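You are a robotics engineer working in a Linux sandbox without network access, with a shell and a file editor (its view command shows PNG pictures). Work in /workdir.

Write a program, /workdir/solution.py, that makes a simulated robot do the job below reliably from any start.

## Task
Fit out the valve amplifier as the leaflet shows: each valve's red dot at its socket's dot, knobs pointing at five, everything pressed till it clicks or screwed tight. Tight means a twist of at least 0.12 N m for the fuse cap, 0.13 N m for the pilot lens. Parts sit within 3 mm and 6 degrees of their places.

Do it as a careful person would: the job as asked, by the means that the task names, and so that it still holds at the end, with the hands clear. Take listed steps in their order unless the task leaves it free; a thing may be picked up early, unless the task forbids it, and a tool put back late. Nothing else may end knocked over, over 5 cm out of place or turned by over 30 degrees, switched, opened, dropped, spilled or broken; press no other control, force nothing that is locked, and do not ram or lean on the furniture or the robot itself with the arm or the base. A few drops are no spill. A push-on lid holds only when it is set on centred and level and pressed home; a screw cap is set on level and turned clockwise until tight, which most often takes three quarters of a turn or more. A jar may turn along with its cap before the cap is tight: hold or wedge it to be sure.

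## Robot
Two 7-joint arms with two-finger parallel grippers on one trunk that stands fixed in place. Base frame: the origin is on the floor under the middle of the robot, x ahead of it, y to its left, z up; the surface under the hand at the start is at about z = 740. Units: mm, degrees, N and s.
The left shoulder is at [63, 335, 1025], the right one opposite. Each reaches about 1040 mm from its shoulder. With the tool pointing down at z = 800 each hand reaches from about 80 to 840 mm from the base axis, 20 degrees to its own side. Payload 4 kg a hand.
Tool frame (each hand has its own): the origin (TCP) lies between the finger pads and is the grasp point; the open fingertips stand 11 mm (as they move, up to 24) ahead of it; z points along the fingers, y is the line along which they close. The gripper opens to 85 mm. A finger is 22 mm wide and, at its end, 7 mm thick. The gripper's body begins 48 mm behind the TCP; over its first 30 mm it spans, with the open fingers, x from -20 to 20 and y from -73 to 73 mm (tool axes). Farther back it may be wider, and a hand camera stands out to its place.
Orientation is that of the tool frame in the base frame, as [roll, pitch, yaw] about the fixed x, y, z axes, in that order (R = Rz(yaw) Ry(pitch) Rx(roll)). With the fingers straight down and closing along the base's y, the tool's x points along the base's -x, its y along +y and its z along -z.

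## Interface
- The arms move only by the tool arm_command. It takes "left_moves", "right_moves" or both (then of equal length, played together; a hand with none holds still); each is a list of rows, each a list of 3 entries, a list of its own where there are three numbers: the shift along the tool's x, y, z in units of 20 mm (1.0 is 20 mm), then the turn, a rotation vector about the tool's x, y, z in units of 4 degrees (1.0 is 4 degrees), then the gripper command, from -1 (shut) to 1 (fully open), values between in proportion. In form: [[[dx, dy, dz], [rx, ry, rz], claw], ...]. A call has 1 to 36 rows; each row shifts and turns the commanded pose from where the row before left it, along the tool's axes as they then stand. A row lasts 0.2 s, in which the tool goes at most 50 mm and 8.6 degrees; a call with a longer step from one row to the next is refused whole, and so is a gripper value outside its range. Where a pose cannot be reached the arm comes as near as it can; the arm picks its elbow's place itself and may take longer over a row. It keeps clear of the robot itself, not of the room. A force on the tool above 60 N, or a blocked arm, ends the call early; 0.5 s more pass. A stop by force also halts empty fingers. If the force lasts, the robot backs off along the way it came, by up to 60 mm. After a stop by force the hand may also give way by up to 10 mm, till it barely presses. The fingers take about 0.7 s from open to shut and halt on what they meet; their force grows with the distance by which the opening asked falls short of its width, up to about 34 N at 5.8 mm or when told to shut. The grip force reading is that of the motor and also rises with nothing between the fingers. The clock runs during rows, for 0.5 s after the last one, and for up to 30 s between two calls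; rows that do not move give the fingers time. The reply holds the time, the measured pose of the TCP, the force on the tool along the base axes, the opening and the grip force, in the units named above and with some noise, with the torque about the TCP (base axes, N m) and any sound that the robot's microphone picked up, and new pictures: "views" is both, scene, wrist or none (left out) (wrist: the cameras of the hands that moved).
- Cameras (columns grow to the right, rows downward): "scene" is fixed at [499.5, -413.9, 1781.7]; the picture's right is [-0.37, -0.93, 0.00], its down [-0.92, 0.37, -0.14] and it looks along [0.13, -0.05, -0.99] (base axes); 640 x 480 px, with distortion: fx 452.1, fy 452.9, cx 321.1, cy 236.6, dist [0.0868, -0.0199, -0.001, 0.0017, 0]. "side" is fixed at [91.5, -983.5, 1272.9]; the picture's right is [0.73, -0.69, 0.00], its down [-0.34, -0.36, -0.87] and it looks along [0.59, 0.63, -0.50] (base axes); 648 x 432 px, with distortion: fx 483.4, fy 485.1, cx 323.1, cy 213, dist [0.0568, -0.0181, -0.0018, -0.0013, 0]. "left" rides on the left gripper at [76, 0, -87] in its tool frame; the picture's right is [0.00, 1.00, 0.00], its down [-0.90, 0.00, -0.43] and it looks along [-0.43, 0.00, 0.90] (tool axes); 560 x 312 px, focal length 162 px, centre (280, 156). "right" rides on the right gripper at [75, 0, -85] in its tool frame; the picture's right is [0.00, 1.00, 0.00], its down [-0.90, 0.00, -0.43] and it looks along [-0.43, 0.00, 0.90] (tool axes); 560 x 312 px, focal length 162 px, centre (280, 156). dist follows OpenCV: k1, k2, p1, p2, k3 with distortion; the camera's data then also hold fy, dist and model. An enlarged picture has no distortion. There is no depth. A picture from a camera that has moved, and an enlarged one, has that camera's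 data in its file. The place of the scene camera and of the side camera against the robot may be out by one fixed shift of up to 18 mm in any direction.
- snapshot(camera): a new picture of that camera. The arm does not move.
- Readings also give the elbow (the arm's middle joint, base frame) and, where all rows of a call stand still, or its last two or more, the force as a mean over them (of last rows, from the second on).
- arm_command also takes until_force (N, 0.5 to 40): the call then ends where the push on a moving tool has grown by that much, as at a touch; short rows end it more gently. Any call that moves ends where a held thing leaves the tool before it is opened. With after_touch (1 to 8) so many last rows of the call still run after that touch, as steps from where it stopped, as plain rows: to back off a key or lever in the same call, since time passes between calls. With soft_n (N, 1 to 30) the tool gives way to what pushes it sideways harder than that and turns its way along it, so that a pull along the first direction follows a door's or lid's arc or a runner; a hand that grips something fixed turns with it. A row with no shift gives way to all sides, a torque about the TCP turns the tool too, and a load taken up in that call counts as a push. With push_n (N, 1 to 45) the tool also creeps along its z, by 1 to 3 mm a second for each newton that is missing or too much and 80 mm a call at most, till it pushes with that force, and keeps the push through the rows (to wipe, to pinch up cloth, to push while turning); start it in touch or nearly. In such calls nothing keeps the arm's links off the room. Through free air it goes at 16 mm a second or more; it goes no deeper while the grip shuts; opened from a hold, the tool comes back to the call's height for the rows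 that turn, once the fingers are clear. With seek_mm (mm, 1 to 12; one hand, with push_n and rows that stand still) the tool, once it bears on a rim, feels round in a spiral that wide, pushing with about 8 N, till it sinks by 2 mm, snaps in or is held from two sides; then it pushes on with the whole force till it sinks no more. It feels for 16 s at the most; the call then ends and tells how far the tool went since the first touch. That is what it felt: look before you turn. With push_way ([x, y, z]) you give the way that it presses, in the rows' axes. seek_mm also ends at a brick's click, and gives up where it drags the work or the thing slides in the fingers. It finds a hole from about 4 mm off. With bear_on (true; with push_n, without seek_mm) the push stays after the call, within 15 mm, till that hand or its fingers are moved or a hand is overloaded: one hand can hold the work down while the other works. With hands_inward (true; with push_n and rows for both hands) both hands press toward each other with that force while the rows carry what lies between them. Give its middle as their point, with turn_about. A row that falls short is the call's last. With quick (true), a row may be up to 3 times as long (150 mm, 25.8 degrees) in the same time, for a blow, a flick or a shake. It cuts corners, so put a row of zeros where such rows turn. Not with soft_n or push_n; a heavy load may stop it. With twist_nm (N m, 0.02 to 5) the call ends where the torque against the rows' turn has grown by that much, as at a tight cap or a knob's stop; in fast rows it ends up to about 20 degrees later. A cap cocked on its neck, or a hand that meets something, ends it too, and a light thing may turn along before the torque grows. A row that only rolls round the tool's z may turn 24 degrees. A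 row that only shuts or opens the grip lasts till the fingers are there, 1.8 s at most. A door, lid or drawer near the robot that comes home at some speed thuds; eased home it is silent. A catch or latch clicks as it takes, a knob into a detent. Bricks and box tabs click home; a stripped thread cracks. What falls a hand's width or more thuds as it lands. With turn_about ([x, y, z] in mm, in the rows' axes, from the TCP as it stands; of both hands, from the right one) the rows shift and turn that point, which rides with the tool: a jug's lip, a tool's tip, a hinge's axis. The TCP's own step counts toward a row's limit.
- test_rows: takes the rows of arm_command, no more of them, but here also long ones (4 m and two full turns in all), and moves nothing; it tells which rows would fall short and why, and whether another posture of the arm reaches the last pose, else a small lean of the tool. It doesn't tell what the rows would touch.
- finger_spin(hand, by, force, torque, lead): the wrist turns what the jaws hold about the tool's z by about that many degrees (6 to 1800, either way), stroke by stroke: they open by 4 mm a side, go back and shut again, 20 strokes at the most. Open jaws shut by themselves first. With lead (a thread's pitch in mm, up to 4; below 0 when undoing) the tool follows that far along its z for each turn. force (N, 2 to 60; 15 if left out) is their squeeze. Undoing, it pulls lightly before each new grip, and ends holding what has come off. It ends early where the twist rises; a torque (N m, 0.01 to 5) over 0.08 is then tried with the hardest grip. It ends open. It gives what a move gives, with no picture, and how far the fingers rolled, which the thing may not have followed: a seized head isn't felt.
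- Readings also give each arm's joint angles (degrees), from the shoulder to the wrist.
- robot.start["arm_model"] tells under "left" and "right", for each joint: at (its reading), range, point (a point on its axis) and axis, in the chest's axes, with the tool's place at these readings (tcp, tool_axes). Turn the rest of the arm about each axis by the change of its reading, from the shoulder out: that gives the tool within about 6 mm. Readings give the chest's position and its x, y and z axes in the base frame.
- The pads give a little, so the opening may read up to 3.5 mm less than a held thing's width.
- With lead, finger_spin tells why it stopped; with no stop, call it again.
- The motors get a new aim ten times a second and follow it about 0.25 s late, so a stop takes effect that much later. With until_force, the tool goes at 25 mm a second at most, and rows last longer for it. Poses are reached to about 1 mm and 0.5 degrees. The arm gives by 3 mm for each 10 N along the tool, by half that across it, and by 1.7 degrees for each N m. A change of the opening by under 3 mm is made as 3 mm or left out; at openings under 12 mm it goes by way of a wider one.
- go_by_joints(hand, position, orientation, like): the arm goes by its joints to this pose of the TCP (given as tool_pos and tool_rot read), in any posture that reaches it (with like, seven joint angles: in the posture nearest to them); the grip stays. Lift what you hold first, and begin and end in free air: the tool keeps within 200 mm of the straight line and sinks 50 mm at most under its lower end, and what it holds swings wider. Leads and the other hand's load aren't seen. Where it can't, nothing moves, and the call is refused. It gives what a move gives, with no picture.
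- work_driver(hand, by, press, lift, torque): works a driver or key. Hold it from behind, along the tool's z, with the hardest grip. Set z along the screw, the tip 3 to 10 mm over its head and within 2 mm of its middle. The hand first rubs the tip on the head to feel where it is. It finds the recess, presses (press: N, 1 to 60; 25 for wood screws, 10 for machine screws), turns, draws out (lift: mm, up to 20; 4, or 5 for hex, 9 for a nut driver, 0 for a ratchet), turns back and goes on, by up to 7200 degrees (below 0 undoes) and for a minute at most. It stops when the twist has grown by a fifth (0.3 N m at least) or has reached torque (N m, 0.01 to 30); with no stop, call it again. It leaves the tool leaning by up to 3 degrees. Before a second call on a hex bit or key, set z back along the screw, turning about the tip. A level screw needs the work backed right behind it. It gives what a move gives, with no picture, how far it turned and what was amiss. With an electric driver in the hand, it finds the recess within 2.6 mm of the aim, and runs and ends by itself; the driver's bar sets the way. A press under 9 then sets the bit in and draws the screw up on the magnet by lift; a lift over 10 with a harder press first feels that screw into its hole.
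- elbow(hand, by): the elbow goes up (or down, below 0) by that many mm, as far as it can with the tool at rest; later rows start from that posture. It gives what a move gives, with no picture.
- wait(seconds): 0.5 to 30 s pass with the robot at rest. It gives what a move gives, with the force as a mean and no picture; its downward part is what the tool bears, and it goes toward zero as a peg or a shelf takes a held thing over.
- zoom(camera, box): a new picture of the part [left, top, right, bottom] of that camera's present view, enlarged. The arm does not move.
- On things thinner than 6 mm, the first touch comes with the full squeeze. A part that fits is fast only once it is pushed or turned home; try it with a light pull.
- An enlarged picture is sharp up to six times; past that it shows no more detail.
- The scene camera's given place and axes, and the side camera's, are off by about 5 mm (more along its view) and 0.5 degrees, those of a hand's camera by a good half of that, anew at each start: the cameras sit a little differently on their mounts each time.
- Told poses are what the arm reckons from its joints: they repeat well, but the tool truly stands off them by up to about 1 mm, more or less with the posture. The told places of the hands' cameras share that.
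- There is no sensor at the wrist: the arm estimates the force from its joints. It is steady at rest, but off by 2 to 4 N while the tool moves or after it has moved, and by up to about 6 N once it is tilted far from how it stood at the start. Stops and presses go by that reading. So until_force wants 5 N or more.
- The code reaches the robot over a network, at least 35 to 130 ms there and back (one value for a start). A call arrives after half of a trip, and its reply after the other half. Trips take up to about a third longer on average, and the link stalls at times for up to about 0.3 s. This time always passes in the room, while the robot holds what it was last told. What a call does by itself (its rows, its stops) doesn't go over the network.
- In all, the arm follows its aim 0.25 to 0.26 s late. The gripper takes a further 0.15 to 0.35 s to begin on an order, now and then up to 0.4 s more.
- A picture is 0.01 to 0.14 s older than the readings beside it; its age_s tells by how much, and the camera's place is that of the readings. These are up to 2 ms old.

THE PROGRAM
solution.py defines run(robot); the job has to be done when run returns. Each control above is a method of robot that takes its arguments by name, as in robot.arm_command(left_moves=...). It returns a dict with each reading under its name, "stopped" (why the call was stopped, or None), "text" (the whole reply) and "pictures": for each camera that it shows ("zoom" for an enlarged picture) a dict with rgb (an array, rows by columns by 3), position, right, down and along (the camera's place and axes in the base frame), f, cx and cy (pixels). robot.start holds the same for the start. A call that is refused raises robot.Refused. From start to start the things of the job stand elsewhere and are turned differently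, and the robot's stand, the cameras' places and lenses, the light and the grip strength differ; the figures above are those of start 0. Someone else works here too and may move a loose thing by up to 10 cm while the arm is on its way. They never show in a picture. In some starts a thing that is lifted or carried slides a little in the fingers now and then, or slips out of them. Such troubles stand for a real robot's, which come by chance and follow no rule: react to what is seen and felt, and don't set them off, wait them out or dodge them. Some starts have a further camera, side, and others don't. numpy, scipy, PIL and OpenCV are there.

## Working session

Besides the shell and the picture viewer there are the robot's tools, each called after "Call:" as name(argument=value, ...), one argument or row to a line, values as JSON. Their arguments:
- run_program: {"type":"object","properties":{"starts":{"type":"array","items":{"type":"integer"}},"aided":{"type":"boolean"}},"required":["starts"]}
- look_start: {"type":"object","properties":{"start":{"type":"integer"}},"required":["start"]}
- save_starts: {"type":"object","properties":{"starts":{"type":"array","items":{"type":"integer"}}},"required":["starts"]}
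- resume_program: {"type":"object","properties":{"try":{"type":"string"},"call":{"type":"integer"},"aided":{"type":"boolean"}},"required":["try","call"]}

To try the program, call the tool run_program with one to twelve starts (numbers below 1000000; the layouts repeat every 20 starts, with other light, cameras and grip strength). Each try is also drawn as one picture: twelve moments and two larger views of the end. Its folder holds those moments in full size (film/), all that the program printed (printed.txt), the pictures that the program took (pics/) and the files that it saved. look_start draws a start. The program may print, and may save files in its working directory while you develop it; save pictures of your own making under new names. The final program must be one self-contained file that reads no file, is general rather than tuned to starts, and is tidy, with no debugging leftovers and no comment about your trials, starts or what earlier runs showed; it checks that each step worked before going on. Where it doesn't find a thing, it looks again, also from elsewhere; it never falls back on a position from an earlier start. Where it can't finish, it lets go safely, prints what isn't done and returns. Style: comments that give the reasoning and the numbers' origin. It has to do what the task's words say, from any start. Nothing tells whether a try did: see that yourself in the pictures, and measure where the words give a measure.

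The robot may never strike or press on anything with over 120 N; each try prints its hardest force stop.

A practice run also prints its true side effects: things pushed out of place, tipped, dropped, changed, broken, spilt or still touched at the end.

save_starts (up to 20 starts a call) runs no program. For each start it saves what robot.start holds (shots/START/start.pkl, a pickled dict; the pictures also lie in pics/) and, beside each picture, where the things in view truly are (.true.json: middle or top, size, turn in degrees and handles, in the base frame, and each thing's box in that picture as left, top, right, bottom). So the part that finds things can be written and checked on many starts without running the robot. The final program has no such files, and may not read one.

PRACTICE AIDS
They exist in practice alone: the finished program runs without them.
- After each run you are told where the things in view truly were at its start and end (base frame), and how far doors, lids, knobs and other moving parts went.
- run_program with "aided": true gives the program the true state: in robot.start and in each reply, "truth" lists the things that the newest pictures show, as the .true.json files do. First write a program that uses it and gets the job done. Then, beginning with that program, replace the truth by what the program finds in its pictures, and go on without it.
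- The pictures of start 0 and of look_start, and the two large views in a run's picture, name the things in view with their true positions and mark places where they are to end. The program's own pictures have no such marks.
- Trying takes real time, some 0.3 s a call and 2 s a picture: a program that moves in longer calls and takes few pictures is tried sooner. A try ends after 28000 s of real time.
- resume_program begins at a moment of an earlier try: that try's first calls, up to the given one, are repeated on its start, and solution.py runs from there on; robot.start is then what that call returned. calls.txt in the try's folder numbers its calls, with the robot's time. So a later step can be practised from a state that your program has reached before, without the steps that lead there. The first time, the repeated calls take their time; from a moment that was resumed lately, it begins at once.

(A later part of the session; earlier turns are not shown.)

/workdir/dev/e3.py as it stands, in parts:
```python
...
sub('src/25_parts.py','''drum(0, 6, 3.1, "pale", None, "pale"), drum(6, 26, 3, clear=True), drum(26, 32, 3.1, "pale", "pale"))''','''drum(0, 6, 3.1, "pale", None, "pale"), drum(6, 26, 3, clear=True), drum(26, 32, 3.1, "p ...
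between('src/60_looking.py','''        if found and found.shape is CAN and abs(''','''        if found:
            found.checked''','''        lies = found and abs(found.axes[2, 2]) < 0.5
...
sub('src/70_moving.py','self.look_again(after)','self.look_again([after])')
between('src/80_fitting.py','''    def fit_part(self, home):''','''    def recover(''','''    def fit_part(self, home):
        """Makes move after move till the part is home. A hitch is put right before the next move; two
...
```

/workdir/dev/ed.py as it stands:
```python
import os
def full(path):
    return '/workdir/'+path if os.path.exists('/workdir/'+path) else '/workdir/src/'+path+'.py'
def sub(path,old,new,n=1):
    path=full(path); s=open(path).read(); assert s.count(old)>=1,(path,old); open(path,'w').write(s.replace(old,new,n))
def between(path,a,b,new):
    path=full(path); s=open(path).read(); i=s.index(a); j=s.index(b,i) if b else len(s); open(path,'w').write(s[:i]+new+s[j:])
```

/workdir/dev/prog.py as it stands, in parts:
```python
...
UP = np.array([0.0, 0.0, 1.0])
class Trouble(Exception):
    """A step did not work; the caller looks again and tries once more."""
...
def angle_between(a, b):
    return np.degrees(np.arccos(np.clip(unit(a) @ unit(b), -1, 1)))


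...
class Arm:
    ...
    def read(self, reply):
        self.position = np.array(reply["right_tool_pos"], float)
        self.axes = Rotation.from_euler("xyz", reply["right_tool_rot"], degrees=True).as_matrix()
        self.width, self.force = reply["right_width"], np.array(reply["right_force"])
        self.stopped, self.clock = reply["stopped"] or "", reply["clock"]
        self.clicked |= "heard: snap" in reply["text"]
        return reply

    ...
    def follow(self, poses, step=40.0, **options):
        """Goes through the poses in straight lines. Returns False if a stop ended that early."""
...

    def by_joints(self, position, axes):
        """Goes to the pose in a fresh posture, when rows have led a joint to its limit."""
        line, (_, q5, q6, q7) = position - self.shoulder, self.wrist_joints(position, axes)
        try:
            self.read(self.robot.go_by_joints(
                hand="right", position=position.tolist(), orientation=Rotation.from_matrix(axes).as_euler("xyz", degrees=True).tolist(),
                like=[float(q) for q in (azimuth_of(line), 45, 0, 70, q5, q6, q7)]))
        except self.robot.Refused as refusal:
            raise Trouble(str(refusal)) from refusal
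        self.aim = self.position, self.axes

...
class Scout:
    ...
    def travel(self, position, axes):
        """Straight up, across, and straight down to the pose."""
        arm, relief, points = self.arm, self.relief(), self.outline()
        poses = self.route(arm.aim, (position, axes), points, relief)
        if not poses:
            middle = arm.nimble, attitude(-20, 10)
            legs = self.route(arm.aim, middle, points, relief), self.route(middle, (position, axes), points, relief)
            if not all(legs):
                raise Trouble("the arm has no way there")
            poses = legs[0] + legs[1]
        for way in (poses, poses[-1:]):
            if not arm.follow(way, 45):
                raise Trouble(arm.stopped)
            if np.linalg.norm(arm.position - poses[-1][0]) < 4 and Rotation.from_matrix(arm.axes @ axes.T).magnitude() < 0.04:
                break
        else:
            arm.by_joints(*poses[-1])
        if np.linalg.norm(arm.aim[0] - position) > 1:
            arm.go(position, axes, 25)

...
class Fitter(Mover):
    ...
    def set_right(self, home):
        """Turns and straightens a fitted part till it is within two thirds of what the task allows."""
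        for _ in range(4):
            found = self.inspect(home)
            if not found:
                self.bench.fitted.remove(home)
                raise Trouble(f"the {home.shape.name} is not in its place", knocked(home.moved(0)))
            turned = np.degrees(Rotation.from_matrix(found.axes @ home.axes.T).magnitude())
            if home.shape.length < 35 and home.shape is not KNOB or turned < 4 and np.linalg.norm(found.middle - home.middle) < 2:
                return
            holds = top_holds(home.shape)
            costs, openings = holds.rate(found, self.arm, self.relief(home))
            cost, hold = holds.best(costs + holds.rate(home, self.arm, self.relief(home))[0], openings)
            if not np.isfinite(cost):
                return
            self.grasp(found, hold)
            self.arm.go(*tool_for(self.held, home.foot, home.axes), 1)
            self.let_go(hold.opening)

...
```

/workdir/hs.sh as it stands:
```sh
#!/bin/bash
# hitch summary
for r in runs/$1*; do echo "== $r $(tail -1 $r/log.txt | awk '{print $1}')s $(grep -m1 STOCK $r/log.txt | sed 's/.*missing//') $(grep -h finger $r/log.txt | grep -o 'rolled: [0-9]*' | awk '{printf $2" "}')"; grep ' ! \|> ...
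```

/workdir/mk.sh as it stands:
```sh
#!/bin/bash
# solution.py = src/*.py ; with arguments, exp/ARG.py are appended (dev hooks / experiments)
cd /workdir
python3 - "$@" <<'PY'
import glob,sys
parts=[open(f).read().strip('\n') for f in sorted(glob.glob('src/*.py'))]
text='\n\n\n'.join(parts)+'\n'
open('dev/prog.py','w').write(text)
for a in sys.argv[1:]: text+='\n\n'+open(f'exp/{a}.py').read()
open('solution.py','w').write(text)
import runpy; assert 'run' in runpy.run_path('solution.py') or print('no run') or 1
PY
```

```bash
cd /workdir; grep "< inspect power" runs/04[0-7]*/log.txt runs/039*/log.txt | sed 's/runs.//; s/.log.txt//; s/< inspect power valve//' | awk '{print}' | cut -c1-150; sed -n 1,60p src/40_bench.py
```

```text
040_start181: 201 162  [ 794.4 -544.6  844.9] yaw179.6 s0.00 [T  [ 0.6 -0.4  0.1] y-90.0 t0]
040_start181: 239 196  [ 794.5 -494.1  844.9] yaw179.2 s0.00 [T  [0.5 0.1 0.1] y-90.0 t1]
040_start183: 219 185  [ 794.8 -544.6  845.4] yaw-179.5 s0.00 [T  [ 0.2 -0.4 -0.4] y-89.0 t0]
040_start183: 265 225  [ 795.1 -493.7  845.4] yaw-178.9 s0.00 [T  [-0.1 -0.3 -0.4] y-89.0 t0]
040_start186: 273 219  [ 795.7 -495.4  845.1] yaw178.4 s0.00 [T  [ 0.3  0.4 -0.1] y-91.0 t1]
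041_start191: 201 148  [ 795.4 -543.6  845.7] yaw177.6 s0.00 [T  [-0.4 -1.4 -0.7] y-92.0 t0]
041_start191: 215 164  [ 795.3 -492.5  845.7] yaw179.5 s0.00 [T  [-0.3 -1.5 -0.7] y-91.0 t0]
041_start192: 220 179  [ 795.  -545.3  845.4] yaw-179.9 s0.00 [T  [ 0.   0.3 -0.4] y-89.0 t0]
041_start192: 235 195  [ 795.4 -495.   845.4] yaw178.9 s0.00 [T  [ 0.6 -0.  -0.4] y-91.0 t1]
041_start197: 201 160  [ 794.5 -545.3  845.2] yaw180.0 s0.00 [T  [ 0.5  0.3 -0.2] y-90.0 t0]
042_start211: 192 146  [ 795.9 -544.2  845.2] yaw176.5 s0.00 [T  [ 0.1  0.2 -0.2] y-93.0 t1]
042_start211: 219 164  [ 795.  -493.6  845.2] yaw179.8 s0.00 [T  [-0.  -0.4 -0.2] y-90.0 t0]
042_start212: 301 241  [ 795.2 -545.2  844.7] yaw179.9 s0.00 [T  [0.8 1.2 0.3] y-90.0 t1]
042_start212: 315 257  [ 794.3 -494.7  844.7] yaw-178.9 s0.00 [T  [0.7 0.7 0.3] y-89.0 t0]
042_start213: 388 299  [ 794.  -545.9  845.1] yaw-179.7 s0.00 [T  [ 1.   0.9 -0.1] y-89.0 t0]
042_start213: 450 356  [ 794.7 -496.   845. ] yaw177.7 s0.00 [T  [ 1.3  1.  -0. ] y-92.0 t2]
042_start216: 218 193  [ 795.5 -543.8  846.4] yaw180.0 s0.00 [T  [-0.5 -1.2 -1.4] y-90.0 t0]
042_start216: 256 235  [ 795.4 -492.8  846.4] yaw-179.2 s0.00 [T  [-0.4 -1.2 -1.4] y-89.0 t0]
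047_start211: 142 145  [ 794.9 -544.7  845.4] yaw176.3 s0.00 [T  [ 0.1 -0.3 -0.4] y-93.0 t0]
047_start211: 166 163  [ 794.9 -493.8  845.4] yaw-179.7 s0.00 [T  [ 0.1 -0.2 -0.4] y-90.0 t0]
047_start213: 280 265  [ 794.1 -546.1  845.1] yaw178.0 s0.00 [T  [ 0.9  1.1 -0.1] y-92.0 t0]
047_start213: 320 308  [ 794.3 -495.5  845.1] yaw-179.9 s0.00 [T  [ 1.7  1.5 -0.1] y-90.0 t1]
047_start216: 224 219  [ 797.6 -542.8  846.3] yaw-179.8 s0.00 [T  [-0.6 -1.2 -1.3] y-90.0 t3]
047_start216: 229 229  [ 795.7 -543.4  846.4] yaw179.5 s0.00 [T  [-0.7 -1.6 -1.4] y-90.0 t1]
047_start216: 267 279  [ 795.4 -492.8  846.4] yaw-179.8 s0.00 [T  [-0.4 -1.2 -1.4] y-90.0 t0]
047_start217: 319 287  [ 794.1 -544.7  844.8] yaw-179.1 s0.00 [T  [ 0.9 -0.3  0.2] y-89.0 t0]
047_start217: 374 342  [ 794.  -493.7  844.8] yaw-180.0 s0.00 [T  [ 1.  -0.3  0.2] y-90.0 t0]
039_start164: 213 179  [ 795.2 -544.8  845.2] yaw-176.0 s0.00 [T  [-0.2 -0.2 -0.2] y-90.0 t0]
039_start164: 221 192  [ 794.5 -545.9  845.2] yaw-179.9 s0.00 [T  [ 0.5 -0.1 -0.2] y-94.0 t1]
039_start164: 271 238  [ 795.4 -494.8  845.2] yaw176.3 s0.00 [T  [-0.4  0.8 -0.2] y-93.0 t1]
039_start164: 279 251  [ 794.7 -494.8  845.2] yaw-179.6 s0.00 [T  [ 0.3  0.8 -0.2] y-90.0 t1]
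039_start167: 203 177  [ 796.  -544.7  845.1] yaw179.4 s0.00 [T  [-1.  -0.3 -0.1] y-90.0 t0]
039_start167: 238 213  [ 795.2 -494.1  845.1] yaw-179.6 s0.00 [T  [-0.2  0.1 -0.1] y-89.0 t0]
039_start168: 243 209  [ 795.  -544.3  844.7] yaw176.4 s0.00 [T  [-0.  -0.7  0.3] y-91.0 t1]
039_start168: 251 222  [ 794.1 -545.5  844.7] yaw175.0 s0.00 [T  [0.9 1.5 0.3] y-88.0 t1]
039_start168: 259 235  [ 793.4 -544.   844.7] yaw-166.1 s0.00 [T  [ 1.6 -1.   0.3] y-83.0 t0]
039_start168: 267 248  [ 794.6 -544.8  844.7] yaw172.8 s0.00 [T  [ 1.4 -0.2  0.3] y-96.0 t1]
039_start168: 393 388  [ 795.1 -494.1  844.7] yaw176.2 s0.00 [T  [-0.1  0.1  0.3] y-90.0 t0]
039_start168: 403 401  [ 794.  -492.8  844.7] yaw-176.2 s0.00 [T  [ 1.  -0.2  0.3] y-86.0 t1]
039_start168: 412 414  [ 794.8 -493.1  844.7] yaw-179.7 s0.00 [T  [ 0.2 -0.9  0.3] y-90.0 t1]
039_start169: 213 187  [ 795.1 -544.9  845.2] yaw-177.3 s0.00 [T  [-0.1 -0.1 -0.2] y-90.0 t0]
039_start169: 251 224  [ 794.4 -494.2  845.2] yaw-179.6 s0.00 [T  [ 0.6  0.2 -0.2] y-90.0 t0]
# ---------------------------------------------------------------- what stands where

HOLDERS = {RACK: 1, STAND: 1, FUSE_BLOCK: 1}
KIT = {RECTIFIER: 1, POWER: 2, PREAMP: 3, CAN: 3, LENS: 1, KNOB: 3, CAP: 1, BULB: 1, FUSE: 1, RAIL: 2}
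BIG_VALVES = [RECTIFIER, POWER]
# Holes in the holders: x, y and the height at which a part's foot rests in them.
HOLES = {RACK: [(BIG_VALVES, x, y, 8) for x in (-60, 0, 60) for y in (-28, 28)]
         + [([PREAMP], x, y, 14) for x in (-60, 0, 60) for y in (-28, 28)],
         FUSE_BLOCK: [([FUSE], x, 0, 4) for x in (-30, 30)], STAND: []}
MAP_CORNER, MAP_SIZE = vec(150, -1100), np.array([850, 1300])  # the right arm's part of the bench
MAP_CELLS = grid(*[np.arange(0, n, 2) for n in MAP_SIZE]) + MAP_CORNER + 0.5
LEAST_SCORE = 0.55  # true matches score 0.7 to 1.6


def upright(shape, foot, yaw=0.0):
    return Thing(shape, foot, turn(UP, yaw))


def resting(shape, under, axes):
    """In this attitude, with its middle over the point `under` and its lowest point level with that."""
    low = (shape.hull - UP * shape.length / 2) @ axes[2]
    return Thing(shape, under - UP * low.min() - axes[:, 2] * shape.length / 2, axes)


def lying(shape, under, azimuth):
    """On its side, with its top toward the azimuth."""
    return resting(shape, under, turn(UP, azimuth) @ turn([0, 1, 0], 90 + shape.droop))


def rests_of(shape):
    """The ways in which a part can come to rest, each with the yaws that make a difference. A knob's
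    are the faces of its convex hull. The fuse and the cap have the same outline either way up."""
    sides = [(90 + shape.droop, 0)] if shape.turned else [(79, 180), *itertools.product([90], (62, -62, 117, -117)), (126, 78), (126, -78)]
    ways = [(90, 90)] if shape is RAIL else [(0, 0), *[(180, 0)] * (shape not in (FUSE, CAP)), *sides]
    return [[turn(UP, yaw) @ turn([0, 1, 0], tilt) @ turn(UP, spin) for yaw in ([0] if shape.turned and tilt % 180 == 0 else range(0, 360, 12))]
            for tilt, spin in ways]


def covers(thing, points, border=0.0):
    """Which of the points lie over or under the thing."""
    outline = cv2.convexHull(thing.at(thing.shape.hull)[:, :2].astype(np.float32))[:, 0]
    outward = unit((np.roll(outline, -1, 0) - outline) @ [[0, -1], [1, 0]])
    covered = np.linalg.norm(points[:, :2] - thing.middle[:2], axis=1) < thing.shape.size + border
    covered[covered] = (points[covered, :2] @ outward.T - np.sum(outward * outline, 1)).max(1) < border
    return covered


def overlap(one, other):
    """Whether two findings claim the same space. A part may stand in a holder or lie on it."""
    small, large = sorted((one, other), key=lambda t: t.shape.size)
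    if {one.shape, other.shape} == {STAND, RAIL}:
        return False
    if large.shape in HOLDERS and small.shape not in HOLDERS:
        return small.foot[2] < large.foot[2] + 2 + small.shape.radius * (not small.standing) and covers(large, small.middle[None])[0]
    core = small.at(UP * np.linspace(0.25, 0.75, 3)[:, None] * small.shape.length)
    return covers(large, core, 0.6 * small.shape.radius * small.shape.turned).any()


def template(thing, count=40):
    """A few points of the thing as seen from above, and a ring of points just outside it."""
```

```bash
cd /workdir/dev; python3 - <<'E'
from ed import *
sub('50_arm','''        self.stopped, self.clock = reply["stopped"] or "", reply["clock"]
''','''        self.stopped, self.clock, self.elbow = reply["stopped"] or "", reply["clock"], np.array(reply["right_elbow"])
''')
sub('50_arm','''    def by_joints(self''','''    def sweep_through(self, poses):
        """A long way that has to be gone to its end. The arm moves its joints as little as it can, so
        its elbow drifts out and down toward the boxes on the side bench, fastest with the hand tilted
        by 40 degrees or more. It is raised again at the end, and between short stretches of that kind."""
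        first = 0
        for last, (_, axes) in enumerate(poses, 1):
            if last == len(poses) or last - first >= 4 and angle_between(axes[:, 2], -UP) > 40:
                if not self.follow(poses[first:last], 45):
                    raise Trouble(self.stopped)
                first, line = last, self.position - self.links[2] * self.axes[:, 2] - self.shoulder
                if angle_between(np.cross(line, self.elbow - self.shoulder), np.cross(line, UP)) > 30:
                    self.read(self.robot.elbow(hand="right", by=300))
                    self.aim = self.position, self.axes

    def by_joints(self''')
sub('60_looking','''            if not arm.follow(way, 45):
                raise Trouble(arm.stopped)
''','''            arm.sweep_through(way)
''')
sub('80_fitting','"""Turns and straightens a fitted part till it is within two thirds of what the task allows."""','"""Turns and straightens a fitted part till it is within half the angle and two thirds of the distance that the task allows."""')
sub('80_fitting','turned < 4 and','turned < 3 and')
E
cd ..; sed -i 's/sweep_through/traverse/' src/*.py; ./mk.sh dev job
```

```text
(no output)
```

Call:
run_program(
  starts=[224,225,226,227,233],
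  aided=true,
)

```text
start 224: the program ran to its end; ended at 3075 s after 1135 calls; force stops 0; side effects: none; picture: runs/052_start224/film.png
truly, at the start (base frame, mm): pilot bulb middle [425.0, -678.0, 752.0], turned 1.0 degrees; guard rail middle [805.0, -217.0, 814.0], turned -2.0 degrees; guard rail middle [853.0, -219.0, 814.0], turned -2.0 degrees; rectifier valve middle [658.0, -125.0, 756.0], turned 93.0 degrees; power valve middle [645.0, -189.0, 798.0], turned -130.0 degrees; power valve middle [384.0, -274.0, 756.0], turned -47.0 degrees; preamp valve middle [746.0, -220.0, 750.0], turned -178.0 degrees; shield can middle [582.0, -449.0, 754.0], turned -128.0 degrees; preamp valve middle [627.0, -293.0, 750.0], turned -98.0 degrees; shield can middle [479.0, -217.0, 754.0], turned -10.0 degrees; preamp valve middle [485.0, -271.0, 750.0], turned -112.0 degrees; shield can middle [569.0, -369.0, 754.0], turned -154.0 degrees; pointer knob middle [532.0, -572.0, 750.0], turned 67.0 degrees; pointer knob middle [563.0, -520.0, 750.0], turned -91.0 degrees; pointer knob middle [506.0, -679.0, 750.0], turned 29.0 degrees; fuse cap middle [473.0, -843.0, 750.0], turned -140.0 degrees
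truly, at the end (base frame, mm): pilot bulb middle [678.0, -390.0, 806.0], turned 46.0 degrees; guard rail middle [741.0, -657.0, 844.0], turned -90.0 degrees; guard rail middle [741.0, -327.0, 844.0], turned -90.0 degrees; rectifier valve middle [795.0, -443.0, 838.0], turned -90.0 degrees; power valve middle [795.0, -545.0, 845.0], turned -90.0 degrees; power valve middle [795.0, -494.0, 845.0], turned -89.0 degrees; preamp valve middle [734.0, -522.0, 823.0], turned -90.0 degrees; shield can middle [734.0, -522.0, 826.0], turned 44.0 degrees; preamp valve middle [734.0, -574.0, 823.0], turned -90.0 degrees; shield can middle [734.0, -470.0, 826.0], turned 41.0 degrees; preamp valve middle [734.0, -470.0, 823.0], turned -90.0 degrees; shield can middle [734.0, -574.0, 826.0], turned -59.0 degrees; pointer knob middle [677.0, -525.0, 808.0], turned -91.0 degrees; pointer knob middle [677.0, -460.0, 808.0], turned -90.0 degrees; pointer knob middle [677.0, -590.0, 808.0], turned -90.0 degrees; fuse cap middle [728.0, -390.0, 807.0], turned 106.0 degrees
CRASH

start 225: the program ran to its end; ended at 2744 s after 1009 calls; force stops 0; side effects: none; picture: runs/052_start225/film.png
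truly, at the start (base frame, mm): glass fuse middle [779.0, -784.0, 760.0], turned -100.0 degrees; pilot bulb middle [580.0, -443.0, 752.0], turned 105.0 degrees; guard rail middle [788.0, -195.0, 814.0], turned 1.0 degrees; guard rail middle [836.0, -193.0, 814.0], turned 1.0 degrees; rectifier valve middle [674.0, -107.0, 756.0], turned -8.0 degrees; power valve middle [645.0, -189.0, 798.0], turned -130.0 degrees; power valve middle [481.0, -315.0, 756.0], turned -3.0 degrees; preamp valve middle [705.0, -245.0, 782.0], turned -120.0 degrees; shield can middle [499.0, -624.0, 754.0], turned 30.0 degrees; preamp valve middle [645.0, -245.0, 782.0], turned -45.0 degrees; shield can middle [602.0, -379.0, 754.0], turned -3.0 degrees; preamp valve middle [426.0, -348.0, 750.0], turned 65.0 degrees; shield can middle [445.0, -403.0, 754.0], turned 82.0 degrees; pointer knob middle [453.0, -509.0, 750.0], turned -90.0 degrees; pointer knob middle [601.0, -588.0, 750.0], turned 117.0 degrees; pointer knob middle [619.0, -713.0, 750.0], turned -62.0 degrees
truly, at the end (base frame, mm): glass fuse middle [728.0, -389.0, 798.0], turned -100.0 degrees; pilot bulb middle [678.0, -390.0, 806.0], turned 121.0 degrees; guard rail middle [741.0, -657.0, 844.0], turned -90.0 degrees; guard rail middle [741.0, -327.0, 844.0], turned -90.0 degrees; rectifier valve middle [795.0, -443.0, 838.0], turned -90.0 degrees; power valve middle [795.0, -545.0, 845.0], turned -90.0 degrees; power valve middle [795.0, -494.0, 845.0], turned -93.0 degrees; preamp valve middle [734.0, -522.0, 823.0], turned -90.0 degrees; shield can middle [734.0, -522.0, 826.0], turned 18.0 degrees; preamp valve middle [734.0, -470.0, 823.0], turned -90.0 degrees; shield can middle [734.0, -574.0, 826.0],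 turned -74.0 degrees; preamp valve middle [734.0, -574.0, 823.0], turned -90.0 degrees; shield can middle [734.0, -470.0, 826.0], turned 61.0 degrees; pointer knob middle [677.0, -460.0, 808.0], turned -90.0 degrees; pointer knob middle [677.0, -590.0, 808.0], turned -90.0 degrees; pointer knob middle [677.0, -525.0, 808.0], turned -90.0 degrees
CRASH

start 226: the program ran to its end; ended at 1708 s after 761 calls; force stops 0; side effects: none; picture: runs/052_start226/film.png
truly, at the start (base frame, mm): glass fuse middle [601.0, -718.0, 760.0], turned -103.0 degrees; pilot bulb middle [488.0, -667.0, 752.0], turned -56.0 degrees; guard rail middle [804.0, -198.0, 814.0], turned 2.0 degrees; guard rail middle [852.0, -197.0, 814.0], turned 2.0 degrees; rectifier valve middle [716.0, -98.0, 756.0], turned 63.0 degrees; power valve middle [642.0, -128.0, 756.0], turned 97.0 degrees; power valve middle [518.0, -111.0, 756.0], turned -17.0 degrees; preamp valve middle [721.0, -260.0, 782.0], turned -122.0 degrees; shield can middle [562.0, -409.0, 754.0], turned 154.0 degrees; preamp valve middle [661.0, -258.0, 782.0], turned -47.0 degrees; shield can middle [495.0, -318.0, 754.0], turned -64.0 degrees; preamp valve middle [496.0, -220.0, 750.0], turned -168.0 degrees; shield can middle [577.0, -476.0, 754.0], turned -23.0 degrees; pointer knob middle [521.0, -575.0, 750.0], turned 33.0 degrees; pointer knob middle [579.0, -561.0, 750.0], turned 73.0 degrees; pointer knob middle [442.0, -546.0, 750.0], turned -84.0 degrees
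truly, at the end (base frame, mm): glass fuse middle [728.0, -390.0, 798.0], turned -73.0 degrees; pilot bulb middle [678.0, -390.0, 806.0], turned -12.0 degrees; guard rail middle [741.0, -657.0, 844.0], turned -90.0 degrees; guard rail middle [740.0, -323.0, 844.0], turned -90.0 degrees; rectifier valve middle [795.0, -443.0, 838.0], turned -90.0 degrees; power valve middle [795.0, -494.0, 845.0], turned -89.0 degrees; power valve middle [795.0, -545.0, 845.0], turned -91.0 degrees; preamp valve middle [734.0, -522.0, 823.0], turned -90.0 degrees; shield can middle [734.0, -574.0, 826.0], turned 91.0 degrees; preamp valve middle [734.0, -470.0, 823.0], turned -90.0 degrees; shield can middle [734.0, -470.0, 826.0], turned 43.0 degrees; preamp valve middle [734.0, -574.0, 823.0], turned -89.0 degrees; shield can middle [734.0, -522.0, 826.0], turned 55.0 degrees; pointer knob middle [677.0, -525.0, 808.0], turned -90.0 degrees; pointer knob middle [677.0, -590.0, 808.0], turned -91.0 degrees; pointer knob middle [677.0, -460.0, 808.0], turned -90.0 degrees

start 227: the program ran to its end; ended at 2570 s after 1050 calls; force stops 0; side effects: none; picture: runs/052_start227/film.png
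truly, at the start (base frame, mm): glass fuse middle [588.0, -732.0, 760.0], turned -99.0 degrees; pilot bulb middle [720.0, -791.0, 752.0], turned 146.0 degrees; guard rail middle [788.0, -178.0, 814.0], turned 6.0 degrees; guard rail middle [836.0, -173.0, 814.0], turned 6.0 degrees; rectifier valve middle [705.0, -189.0, 791.0], turned -65.0 degrees; power valve middle [659.0, -125.0, 756.0], turned -51.0 degrees; power valve middle [528.0, -120.0, 756.0], turned 77.0 degrees; preamp valve middle [714.0, -297.0, 750.0], turned -85.0 degrees; shield can middle [578.0, -396.0, 754.0], turned -102.0 degrees; preamp valve middle [645.0, -245.0, 782.0], turned -45.0 degrees; shield can middle [376.0, -248.0, 754.0], turned 74.0 degrees; preamp valve middle [593.0, -321.0, 750.0], turned -110.0 degrees; shield can middle [493.0, -336.0, 754.0], turned -48.0 degrees; pointer knob middle [487.0, -476.0, 750.0], turned 22.0 degrees; pointer knob middle [576.0, -626.0, 750.0], turned 57.0 degrees; pointer knob middle [492.0, -534.0, 750.0], turned -139.0 degrees
truly, at the end (base frame, mm): glass fuse middle [728.0, -390.0, 798.0], turned -69.0 degrees; pilot bulb middle [678.0, -390.0, 806.0], turned 176.0 degrees; guard rail middle [739.0, -658.0, 844.0], turned -90.0 degrees; guard rail middle [851.0, -170.0, 814.0], turned 5.0 degrees; rectifier valve middle [795.0, -443.0, 838.0], turned -90.0 degrees; power valve middle [795.0, -494.0, 845.0], turned -90.0 degrees; power valve middle [795.0, -545.0, 845.0], turned -90.0 degrees; preamp valve middle [734.0, -574.0, 823.0], turned -90.0 degrees; shield can middle [734.0, -522.0, 826.0], turned 29.0 degrees; preamp valve middle [734.0, -470.0, 823.0], turned -90.0 degrees; shield can middle [734.0, -574.0, 826.0],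 turned -78.0 degrees; preamp valve middle [734.0, -522.0, 823.0], turned -89.0 degrees; shield can middle [734.0, -470.0, 826.0], turned 44.0 degrees; pointer knob middle [677.0, -525.0, 808.0], turned -90.0 degrees; pointer knob middle [677.0, -590.0, 808.0], turned -91.0 degrees; pointer knob middle [677.0, -460.0, 808.0], turned -90.0 degrees
Stopped: the fingers did not shut to the width of the guard rail. Not fitted: guard rail.

start 233: the program ran to its end; ended at 1830 s after 820 calls; force stops 0; side effects: none; picture: runs/052_start233/film.png
truly, at the start (base frame, mm): pilot bulb middle [475.0, -762.0, 752.0], turned 37.0 degrees; guard rail middle [792.0, -222.0, 814.0], turned 0.0 degrees; guard rail middle [840.0, -223.0, 814.0], turned 0.0 degrees; rectifier valve middle [688.0, -109.0, 756.0], turned -174.0 degrees; power valve middle [657.0, -93.0, 756.0], turned 174.0 degrees; power valve middle [539.0, -112.0, 756.0], turned -142.0 degrees; preamp valve middle [749.0, -243.0, 750.0], turned -12.0 degrees; shield can middle [457.0, -182.0, 754.0], turned -81.0 degrees; preamp valve middle [645.0, -245.0, 782.0], turned -45.0 degrees; shield can middle [469.0, -403.0, 754.0], turned -169.0 degrees; preamp valve middle [521.0, -258.0, 750.0], turned 152.0 degrees; shield can middle [574.0, -315.0, 754.0], turned -60.0 degrees; pointer knob middle [579.0, -383.0, 750.0], turned 66.0 degrees; pointer knob middle [544.0, -546.0, 750.0], turned 146.0 degrees; pointer knob middle [473.0, -541.0, 750.0], turned -44.0 degrees; fuse cap middle [555.0, -430.0, 750.0], turned -16.0 degrees
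truly, at the end (base frame, mm): pilot bulb middle [678.0, -390.0, 806.0], turned 81.0 degrees; guard rail middle [741.0, -658.0, 844.0], turned -90.0 degrees; guard rail middle [740.0, -323.0, 844.0], turned -90.0 degrees; rectifier valve middle [795.0, -443.0, 838.0], turned -91.0 degrees; power valve middle [795.0, -494.0, 845.0], turned -92.0 degrees; power valve middle [795.0, -545.0, 845.0], turned -89.0 degrees; preamp valve middle [734.0, -574.0, 823.0], turned -90.0 degrees; shield can middle [734.0, -574.0, 826.0], turned 138.0 degrees; preamp valve middle [734.0, -470.0, 823.0], turned -91.0 degrees; shield can middle [734.0, -522.0, 826.0], turned 45.0 degrees; preamp valve middle [734.0, -522.0, 823.0], turned -89.0 degrees; shield can middle [734.0, -470.0, 826.0], turned 44.0 degrees; pointer knob middle [677.0, -590.0, 808.0], turned -90.0 degrees; pointer knob middle [677.0, -525.0, 808.0], turned -90.0 degrees; pointer knob middle [677.0, -460.0, 808.0], turned -90.0 degrees; fuse cap middle [728.0, -390.0, 807.0], turned 7.0 degrees
```

```bash
cd /workdir; ./hs.sh 052; for s in 224 225 227; do echo == $s; awk '/> fit_part guard rail/{n++} n>=2' runs/052_start$s/log.txt | grep -v "until_force': 6.0" | cut -c1-210 | head -32; done
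```

```text
== runs/052_start224 s  {} 684 720 144 
282 > nudge preamp [745.3 -220.9 750.8] L-91
351 > nudge preamp [626.7 -294.6 750.8] L-8
502 ! grasp the shield can is no longer where it was
749 ! install the guard rail is not in its place
1135 CRASH ^^^^^^^^^^^^^^^^^^^^
== runs/052_start225 s  {} 720 152 682 
426 ! grasp the shield can is no longer where it was
674 ! install the guard rail is not in its place
934 ! grasp the fingers did not shut to the width of the guard rail
1009 CRASH ^^^^^^^^^^^^^^^^^^^^
== runs/052_start226 839s  {} 720 332 682 
190 ! put_down the power did not stay where it was put
190 ! restage the power did not stay where it was put
471 ! grasp the shield can is no longer where it was
== runs/052_start227 1960s  {} 683 682 
350 ! grasp the shield can is no longer where it was
464 ! grasp the shield can is no longer where it was
692 ! grasp the fingers did not shut to the width of the guard rail
715 ! grasp the fingers did not shut to the width of the guard rail
739 ! grasp the fingers did not shut to the width of the guard rail
763 ! grasp the fingers did not shut to the width of the guard rail
786 ! grasp the fingers did not shut to the width of the guard rail
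810 ! grasp the fingers did not shut to the width of the guard rail
833 ! grasp the fingers did not shut to the width of the guard rail
857 ! grasp the fingers did not shut to the width of the guard rail
882 ! grasp the fingers did not shut to the width of the guard rail
908 ! grasp the fingers did not shut to the width of the guard rail
932 ! grasp the fingers did not shut to the width of the guard rail
955 ! grasp the fingers did not shut to the width of the guard rail
== runs/052_start233 916s  {} 720 2 682 
126 > nudge rectifier [687.7 -110.4 756.8] L87
143 > nudge rectifier [699.6 -110.6 756.8] L89
365 > nudge preamp [749.2 -244. 751.1] L-100
428 ! grasp the shield can is no longer where it was
649 ! grasp the pilot lens is no longer where it was
== 224
 870 726 > fit_part guard rail [ 740.3 -324.   843.9] yaw-0.1 s0.00
 870 726 > examine guard rail [ 853.4 -220.1  813.9] yaw-92.6 s1.36 [T  [5.6 1.1 0.1] y-2.0 t0]
 872 729 < examine guard rail [ 859.2 -220.6  813.9] yaw-92.2 s1.36 [T  [-0.2  1.6  0.1] y-2.0 t0]
 872 729 > install guard rail [ 859.2 -220.6  813.9] yaw-92.2 s1.36 [T  [-0.2  1.6  0.1] y-2.0 t0] ([  1.7  -3.2 144.9], A[-180.   10.  -20.], 8, 28.00) guard rail [ 740.3 -324.   843.9] yaw-0.1 s0.00
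 872 729 > grasp guard rail [ 859.2 -220.6  813.9] yaw-92.2 s1.36 [T  [-0.2  1.6  0.1] y-2.0 t0] ([  1.7  -3.2 144.9], A[-180.   10.  -20.], 8, 28.00)
 876 734       arm_co {'until_force': 8} [ 855.  -222.1  888.4] F [-0.8 -0.6 -0.7] w 28.1 []
 879 737 MOVED guard rail [813.0, -217.0, 843.0] -2.0 7 -> [821.0, -218.0, 848.0] -2.0 19
 881 740 INHAND guard rail A [ 0.1 10.3 -0.7] w 8.1 [(array([0. , 1. , 0.7]), -90.0, 0)] yaw -180
 882 741       arm_co {'until_force': 8} [ 739.  -323.6  943.4] F [-0.2  2.  -0.9] w 8.1 []
 888 744       arm_co {'push_n': 20, 'soft_n': 2} [ 738.3 -323.6  918.5] F [-0.9 -0.5 19.2] w 7.6 []
 891 746 MOVED guard rail [740.0, -323.0, 844.0] -90.0 0 -> [741.0, -319.0, 844.0] -90.0 4
 891 747 > inspect guard rail [ 740.3 -324.   843.9] yaw-0.1 s0.00 [T  [0.7 5.  0.1] y-90.0 t4]
 892 749 ! install the guard rail is not in its place
 892 749 > recover the guard rail is not in its place
 892 749 > look_again (guard rail [ 740.3 -324.   843.9] yaw-0.1 s0.00 [T  [0.7 5.  0.1] y-90.0 t4])
 894 751 STOCK missing {'rail stand': 1, 'guard rail': 1}
 894 751 > examine guard rail [ 809.6 -197.6  809.9] yaw0.0 s0.00
 924 761 > examine guard rail [ 662.1 -134.4  809.9] yaw0.0 s0.00
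 964 770 > examine guard rail [ 675.8 -319.6  863.4] yaw0.0 s0.00
1005 779 > examine guard rail [ 862.6 -266.3  809.9] yaw0.0 s0.00
1089 808       elbow {'hand': 'right', 'by': 300} [ 548.8 -829.8  997. ] F [0.7 0.  0. ] w 85.1 ['right hand out of reach, approached as far as the arm can: row 1']
1106 818 STOCK missing {'rail stand': 1, 'guard rail': 1}
1110 818 > examine guard rail [ 799.1 -220.4  809.9] yaw0.0 s0.00
1119 827 MOVED guard rail [741.0, -319.0, 844.0] -90.0 4 -> [741.0, -327.0, 844.0] -90.0 4
1178 828 > examine guard rail [ 660.7 -132.4  809.9] yaw0.0 s0.00
1266 837 > examine guard rail [ 792.7 -319.6  863.4] yaw0.0 s0.00
1347 846 > examine guard rail [ 676.2 -318.5  863.4] yaw0.0 s0.00
1426 866       elbow {'hand': 'right', 'by': 300} [ 317.5 -200.7  997.5] F [ 0.2 -1.2 -3. ] w 85.1 ['right hand out of reach, approached as far as the arm can: row 1']
1439 885 > examine guard rail [ 859.4 -220.4  813.9] yaw88.3 s-1.00
1473 895 > examine guard rail [ 859.4 -220.4  813.9] yaw88.3 s-1.00
1511 904 > examine guard rail [ 859.4 -220.4  813.9] yaw88.3 s-1.00
1571 913 > examine guard rail [ 859.4 -220.4  813.9] yaw88.3 s-1.00
== 225
 734 651 > fit_part guard rail [ 740.2 -321.9  843.8] yaw0.0 s0.00
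 734 651 > examine guard rail [ 836.  -192.9  813.8] yaw91.6 s1.29 [T  [ 8.  -0.1  0.2] y1.0 t0]
 736 654 < examine guard rail [ 843.8 -192.7  813.8] yaw91.4 s1.27 [T  [ 0.2 -0.3  0.2] y1.0 t0]
 736 654 > install guard rail [ 843.8 -192.7  813.8] yaw91.4 s1.27 [T  [ 0.2 -0.3  0.2] y1.0 t0] ([ -1.7   2.9 145. ], A[  0.  10. -18.], 8, 28.00) guard rail [ 740.2 -321.9  843.8] yaw0.0 s0.00
 736 654 > grasp guard rail [ 843.8 -192.7  813.8] yaw91.4 s1.27 [T  [ 0.2 -0.3  0.2] y1.0 t0] ([ -1.7   2.9 145. ], A[  0.  10. -18.], 8, 28.00)
 740 659       arm_co {'until_force': 8} [ 840.8 -195.1  888.6] F [-0.5 -1.3 -1.9] w 27.6 []
 746 665 INHAND guard rail A [-0.  10.1 -0.8] w 8.0 [(array([-0.8,  0. ,  0.3]), -90.0, 0)] yaw -0
 746 666       arm_co {'until_force': 8} [ 737.7 -321.6  943.6] F [ 1.2 -0.6 -1.7] w 8.0 []
 752 669       arm_co {'push_n': 20, 'soft_n': 2} [ 738.7 -321.2  918.4] F [-1.3 -1.2 19.9] w 7.6 []
 755 671 MOVED guard rail [741.0, -322.0, 844.0] -90.0 0 -> [741.0, -327.0, 844.0] -90.0 4
 755 672 > inspect guard rail [ 740.2 -321.9  843.8] yaw0.0 s0.00 [T  [ 0.8 -5.1  0.2] y-90.0 t4]
 756 674 ! install the guard rail is not in its place
 756 674 > recover the guard rail is not in its place
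 756 674 > look_again (guard rail [ 740.2 -321.9  843.8] yaw0.0 s0.00 [T  [ 0.8 -5.1  0.2] y-90.0 t4])
 758 676 STOCK missing {'rail stand': 1, 'guard rail': 1}
 759 676 > examine guard rail [ 718.2 -332.5  863.3] yaw0.0 s0.00
 782 686 < examine guard rail [ 741.1 -330.5  863.3] yaw0.0 s0.52 [T  [ -0.1   3.5 -19.3] y-90.0 t4]
 782 686 > examine guard rail [ 803.4 -185.7  809.8] yaw0.0 s0.00
 812 696 > examine guard rail [ 670.5 -132.4  809.8] yaw0.0 s0.00
 850 705 > examine guard rail [676.3 -96.4 809.8] yaw0.0 s0.00
 898 733       elbow {'hand': 'right', 'by': 300} [ 548.7 -829.8  997. ] F [-0.3 -1.1 -1.3] w 85.2 ['right hand out of reach, approached as far as the arm can: row 1']
 908 743 STOCK missing {'rail stand': 1, 'guard rail': 1}
 911 743 > examine guard rail [ 707.  -333.2  863.3] yaw0.0 s0.00
 932 752 > examine guard rail [ 804.  -190.   809.8] yaw0.0 s0.00
 972 762 > examine guard rail [ 669.7 -130.8  809.8] yaw0.0 s0.00
1020 771 > examine guard rail [676.5 -94.9 809.8] yaw0.0 s0.00
1119 791       elbow {'hand': 'right', 'by': 300} [ 318.6 -199.7  997.2] F [ 0.5 -1.8 -1.8] w 85.2 ['right hand out of reach, approached as far as the arm can: row 1']
1134 809 > examine guard rail [ 860.2 -191.8  813.8] yaw91.3 s-1.00
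1269 820 > examine guard rail [ 860.2 -191.8  813.8] yaw91.3 s-1.00
1400 830 > examine guard rail [ 860.2 -191.8  813.8] yaw91.3 s-1.00
1456 840 > examine guard rail [ 860.2 -191.8  813.8] yaw91.3 s-1.00
1470 849       elbow {'hand': 'right', 'by': 300} [ 801.1 -329.3  921.2] F [-0.6 -2.1 -0.7] w 85.2 ['right hand out of reach, approached as far as the arm can: row 1']
== 227
 777 682 > fit_part guard rail [ 739.5 -322.1  844.5] yaw0.1 s0.00
 777 682 > examine guard rail [ 835.2 -172.   814.5] yaw-83.3 s1.39 [T  [12.8  1.  -0.5] y7.0 t3]
 779 685 < examine guard rail [ 851.2 -171.4  814.5] yaw-83.5 s1.37 [T  [-3.2  0.4 -0.5] y7.0 t3]
 779 685 > install guard rail [ 851.2 -171.4  814.5] yaw-83.5 s1.37 [T  [-3.2  0.4 -0.5] y7.0 t3] ([  1.7  -3.2 144.9], A[-180.   10.  -20.], 8, 28.00) guard rail [ 739.5 -322.1  844.5] yaw0.1 s0.00
 779 685 > grasp guard rail [ 851.2 -171.4  814.5] yaw-83.5 s1.37 [T  [-3.2  0.4 -0.5] y7.0 t3] ([  1.7  -3.2 144.9], A[-180.   10.  -20.], 8, 28.00)
 782 690       arm_co {'until_force': 8} [ 847.7 -172.5  889.6] F [ 1.2 -0.9 -0.1] w 28.1 []
 782 692 ! grasp the fingers did not shut to the width of the guard rail
 782 692 ! install the fingers did not shut to the width of the guard rail
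 782 692 > recover the fingers did not shut to the width of the guard rail
 783 693 > look_again (guard rail [ 851.2 -171.4  814.5] yaw-83.5 s1.37 [T  [-3.2  0.4 -0.5] y7.0 t3])
 785 695 > examine guard rail [ 851.5 -171.3  814.5] yaw-83.3 s1.38 [T  [-3.5  0.3 -0.5] y7.0 t3]
 817 706 < examine guard rail [ 851.2 -169.9  814.5] yaw-83.0 s1.01 [T  [-3.2 -1.1 -0.5] y7.0 t3]
 817 706 STOCK missing {}
 817 706 > examine guard rail [ 851.2 -169.9  814.5] yaw-83.0 s1.01 [T  [-3.2 -1.1 -0.5] y7.0 t3]
 823 708 < examine guard rail [ 851.2 -169.5  814.5] yaw-83.3 s1.38 [T  [-3.2 -1.5 -0.5] y7.0 t3]
 823 708 > install guard rail [ 851.2 -169.5  814.5] yaw-83.3 s1.38 [T  [-3.2 -1.5 -0.5] y7.0 t3] ([ -1.7  -3.6 144.8], A[ 0. 10. 22.], 8, 28.00) guard rail [ 739.5 -322.1  844.5] yaw0.1 s0.00
 823 708 > grasp guard rail [ 851.2 -169.5  814.5] yaw-83.3 s1.38 [T  [-3.2 -1.5 -0.5] y7.0 t3] ([ -1.7  -3.6 144.8], A[ 0. 10. 22.], 8, 28.00)
 827 713       arm_co {'until_force': 8} [ 847.1 -168.7  888.7] F [-0.5 -0.6 -0.9] w 28.5 []
 827 715 ! grasp the fingers did not shut to the width of the guard rail
 827 715 ! install the fingers did not shut to the width of the guard rail
 827 715 > recover the fingers did not shut to the width of the guard rail
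 828 716 > look_again (guard rail [ 851.2 -169.5  814.5] yaw-83.3 s1.38 [T  [-3.2 -2.5 -0.5] y6.0 t3])
 830 718 > examine guard rail [ 851.  -170.8  814.5] yaw-83.6 s1.35 [T  [-3.  -1.2 -0.5] y6.0 t3]
 860 729 < examine guard rail [ 851.1 -170.7  814.5] yaw-83.4 s0.99 [T  [-3.1 -1.3 -0.5] y6.0 t3]
 860 729 STOCK missing {}
 861 729 > examine guard rail [ 851.1 -170.7  814.5] yaw-83.4 s0.99 [T  [-3.1 -1.3 -0.5] y6.0 t3]
 866 731 < examine guard rail [ 851.  -171.5  814.5] yaw-83.6 s1.38 [T  [-3.  -0.5 -0.5] y6.0 t3]
 866 731 > install guard rail [ 851.  -171.5  814.5] yaw-83.6 s1.38 [T  [-3.  -0.5 -0.5] y6.0 t3] ([  4.2  -4.3 143.5], A[-180.   26.  -30.], 8, 28.00) guard rail [ 739.5 -322.1  844.5] yaw0.1 s0.00
 866 731 > grasp guard rail [ 851.  -171.5  814.5] yaw-83.6 s1.38 [T  [-3.  -0.5 -0.5] y6.0 t3] ([  4.2  -4.3 143.5], A[-180.   26.  -30.], 8, 28.00)
 869 734       elbow {'hand': 'right', 'by': 300} [ 825.8 -178.7  927.8] F [-0.9  0.   0.9] w 28.1 ['right hand out of reach, approached as far as the arm can: row 1']
 871 737       arm_co {'until_force': 8} [ 847.  -176.7  888.5] F [0.  0.9 1.2] w 28.1 []
 872 739 ! grasp the fingers did not shut to the width of the guard rail
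```

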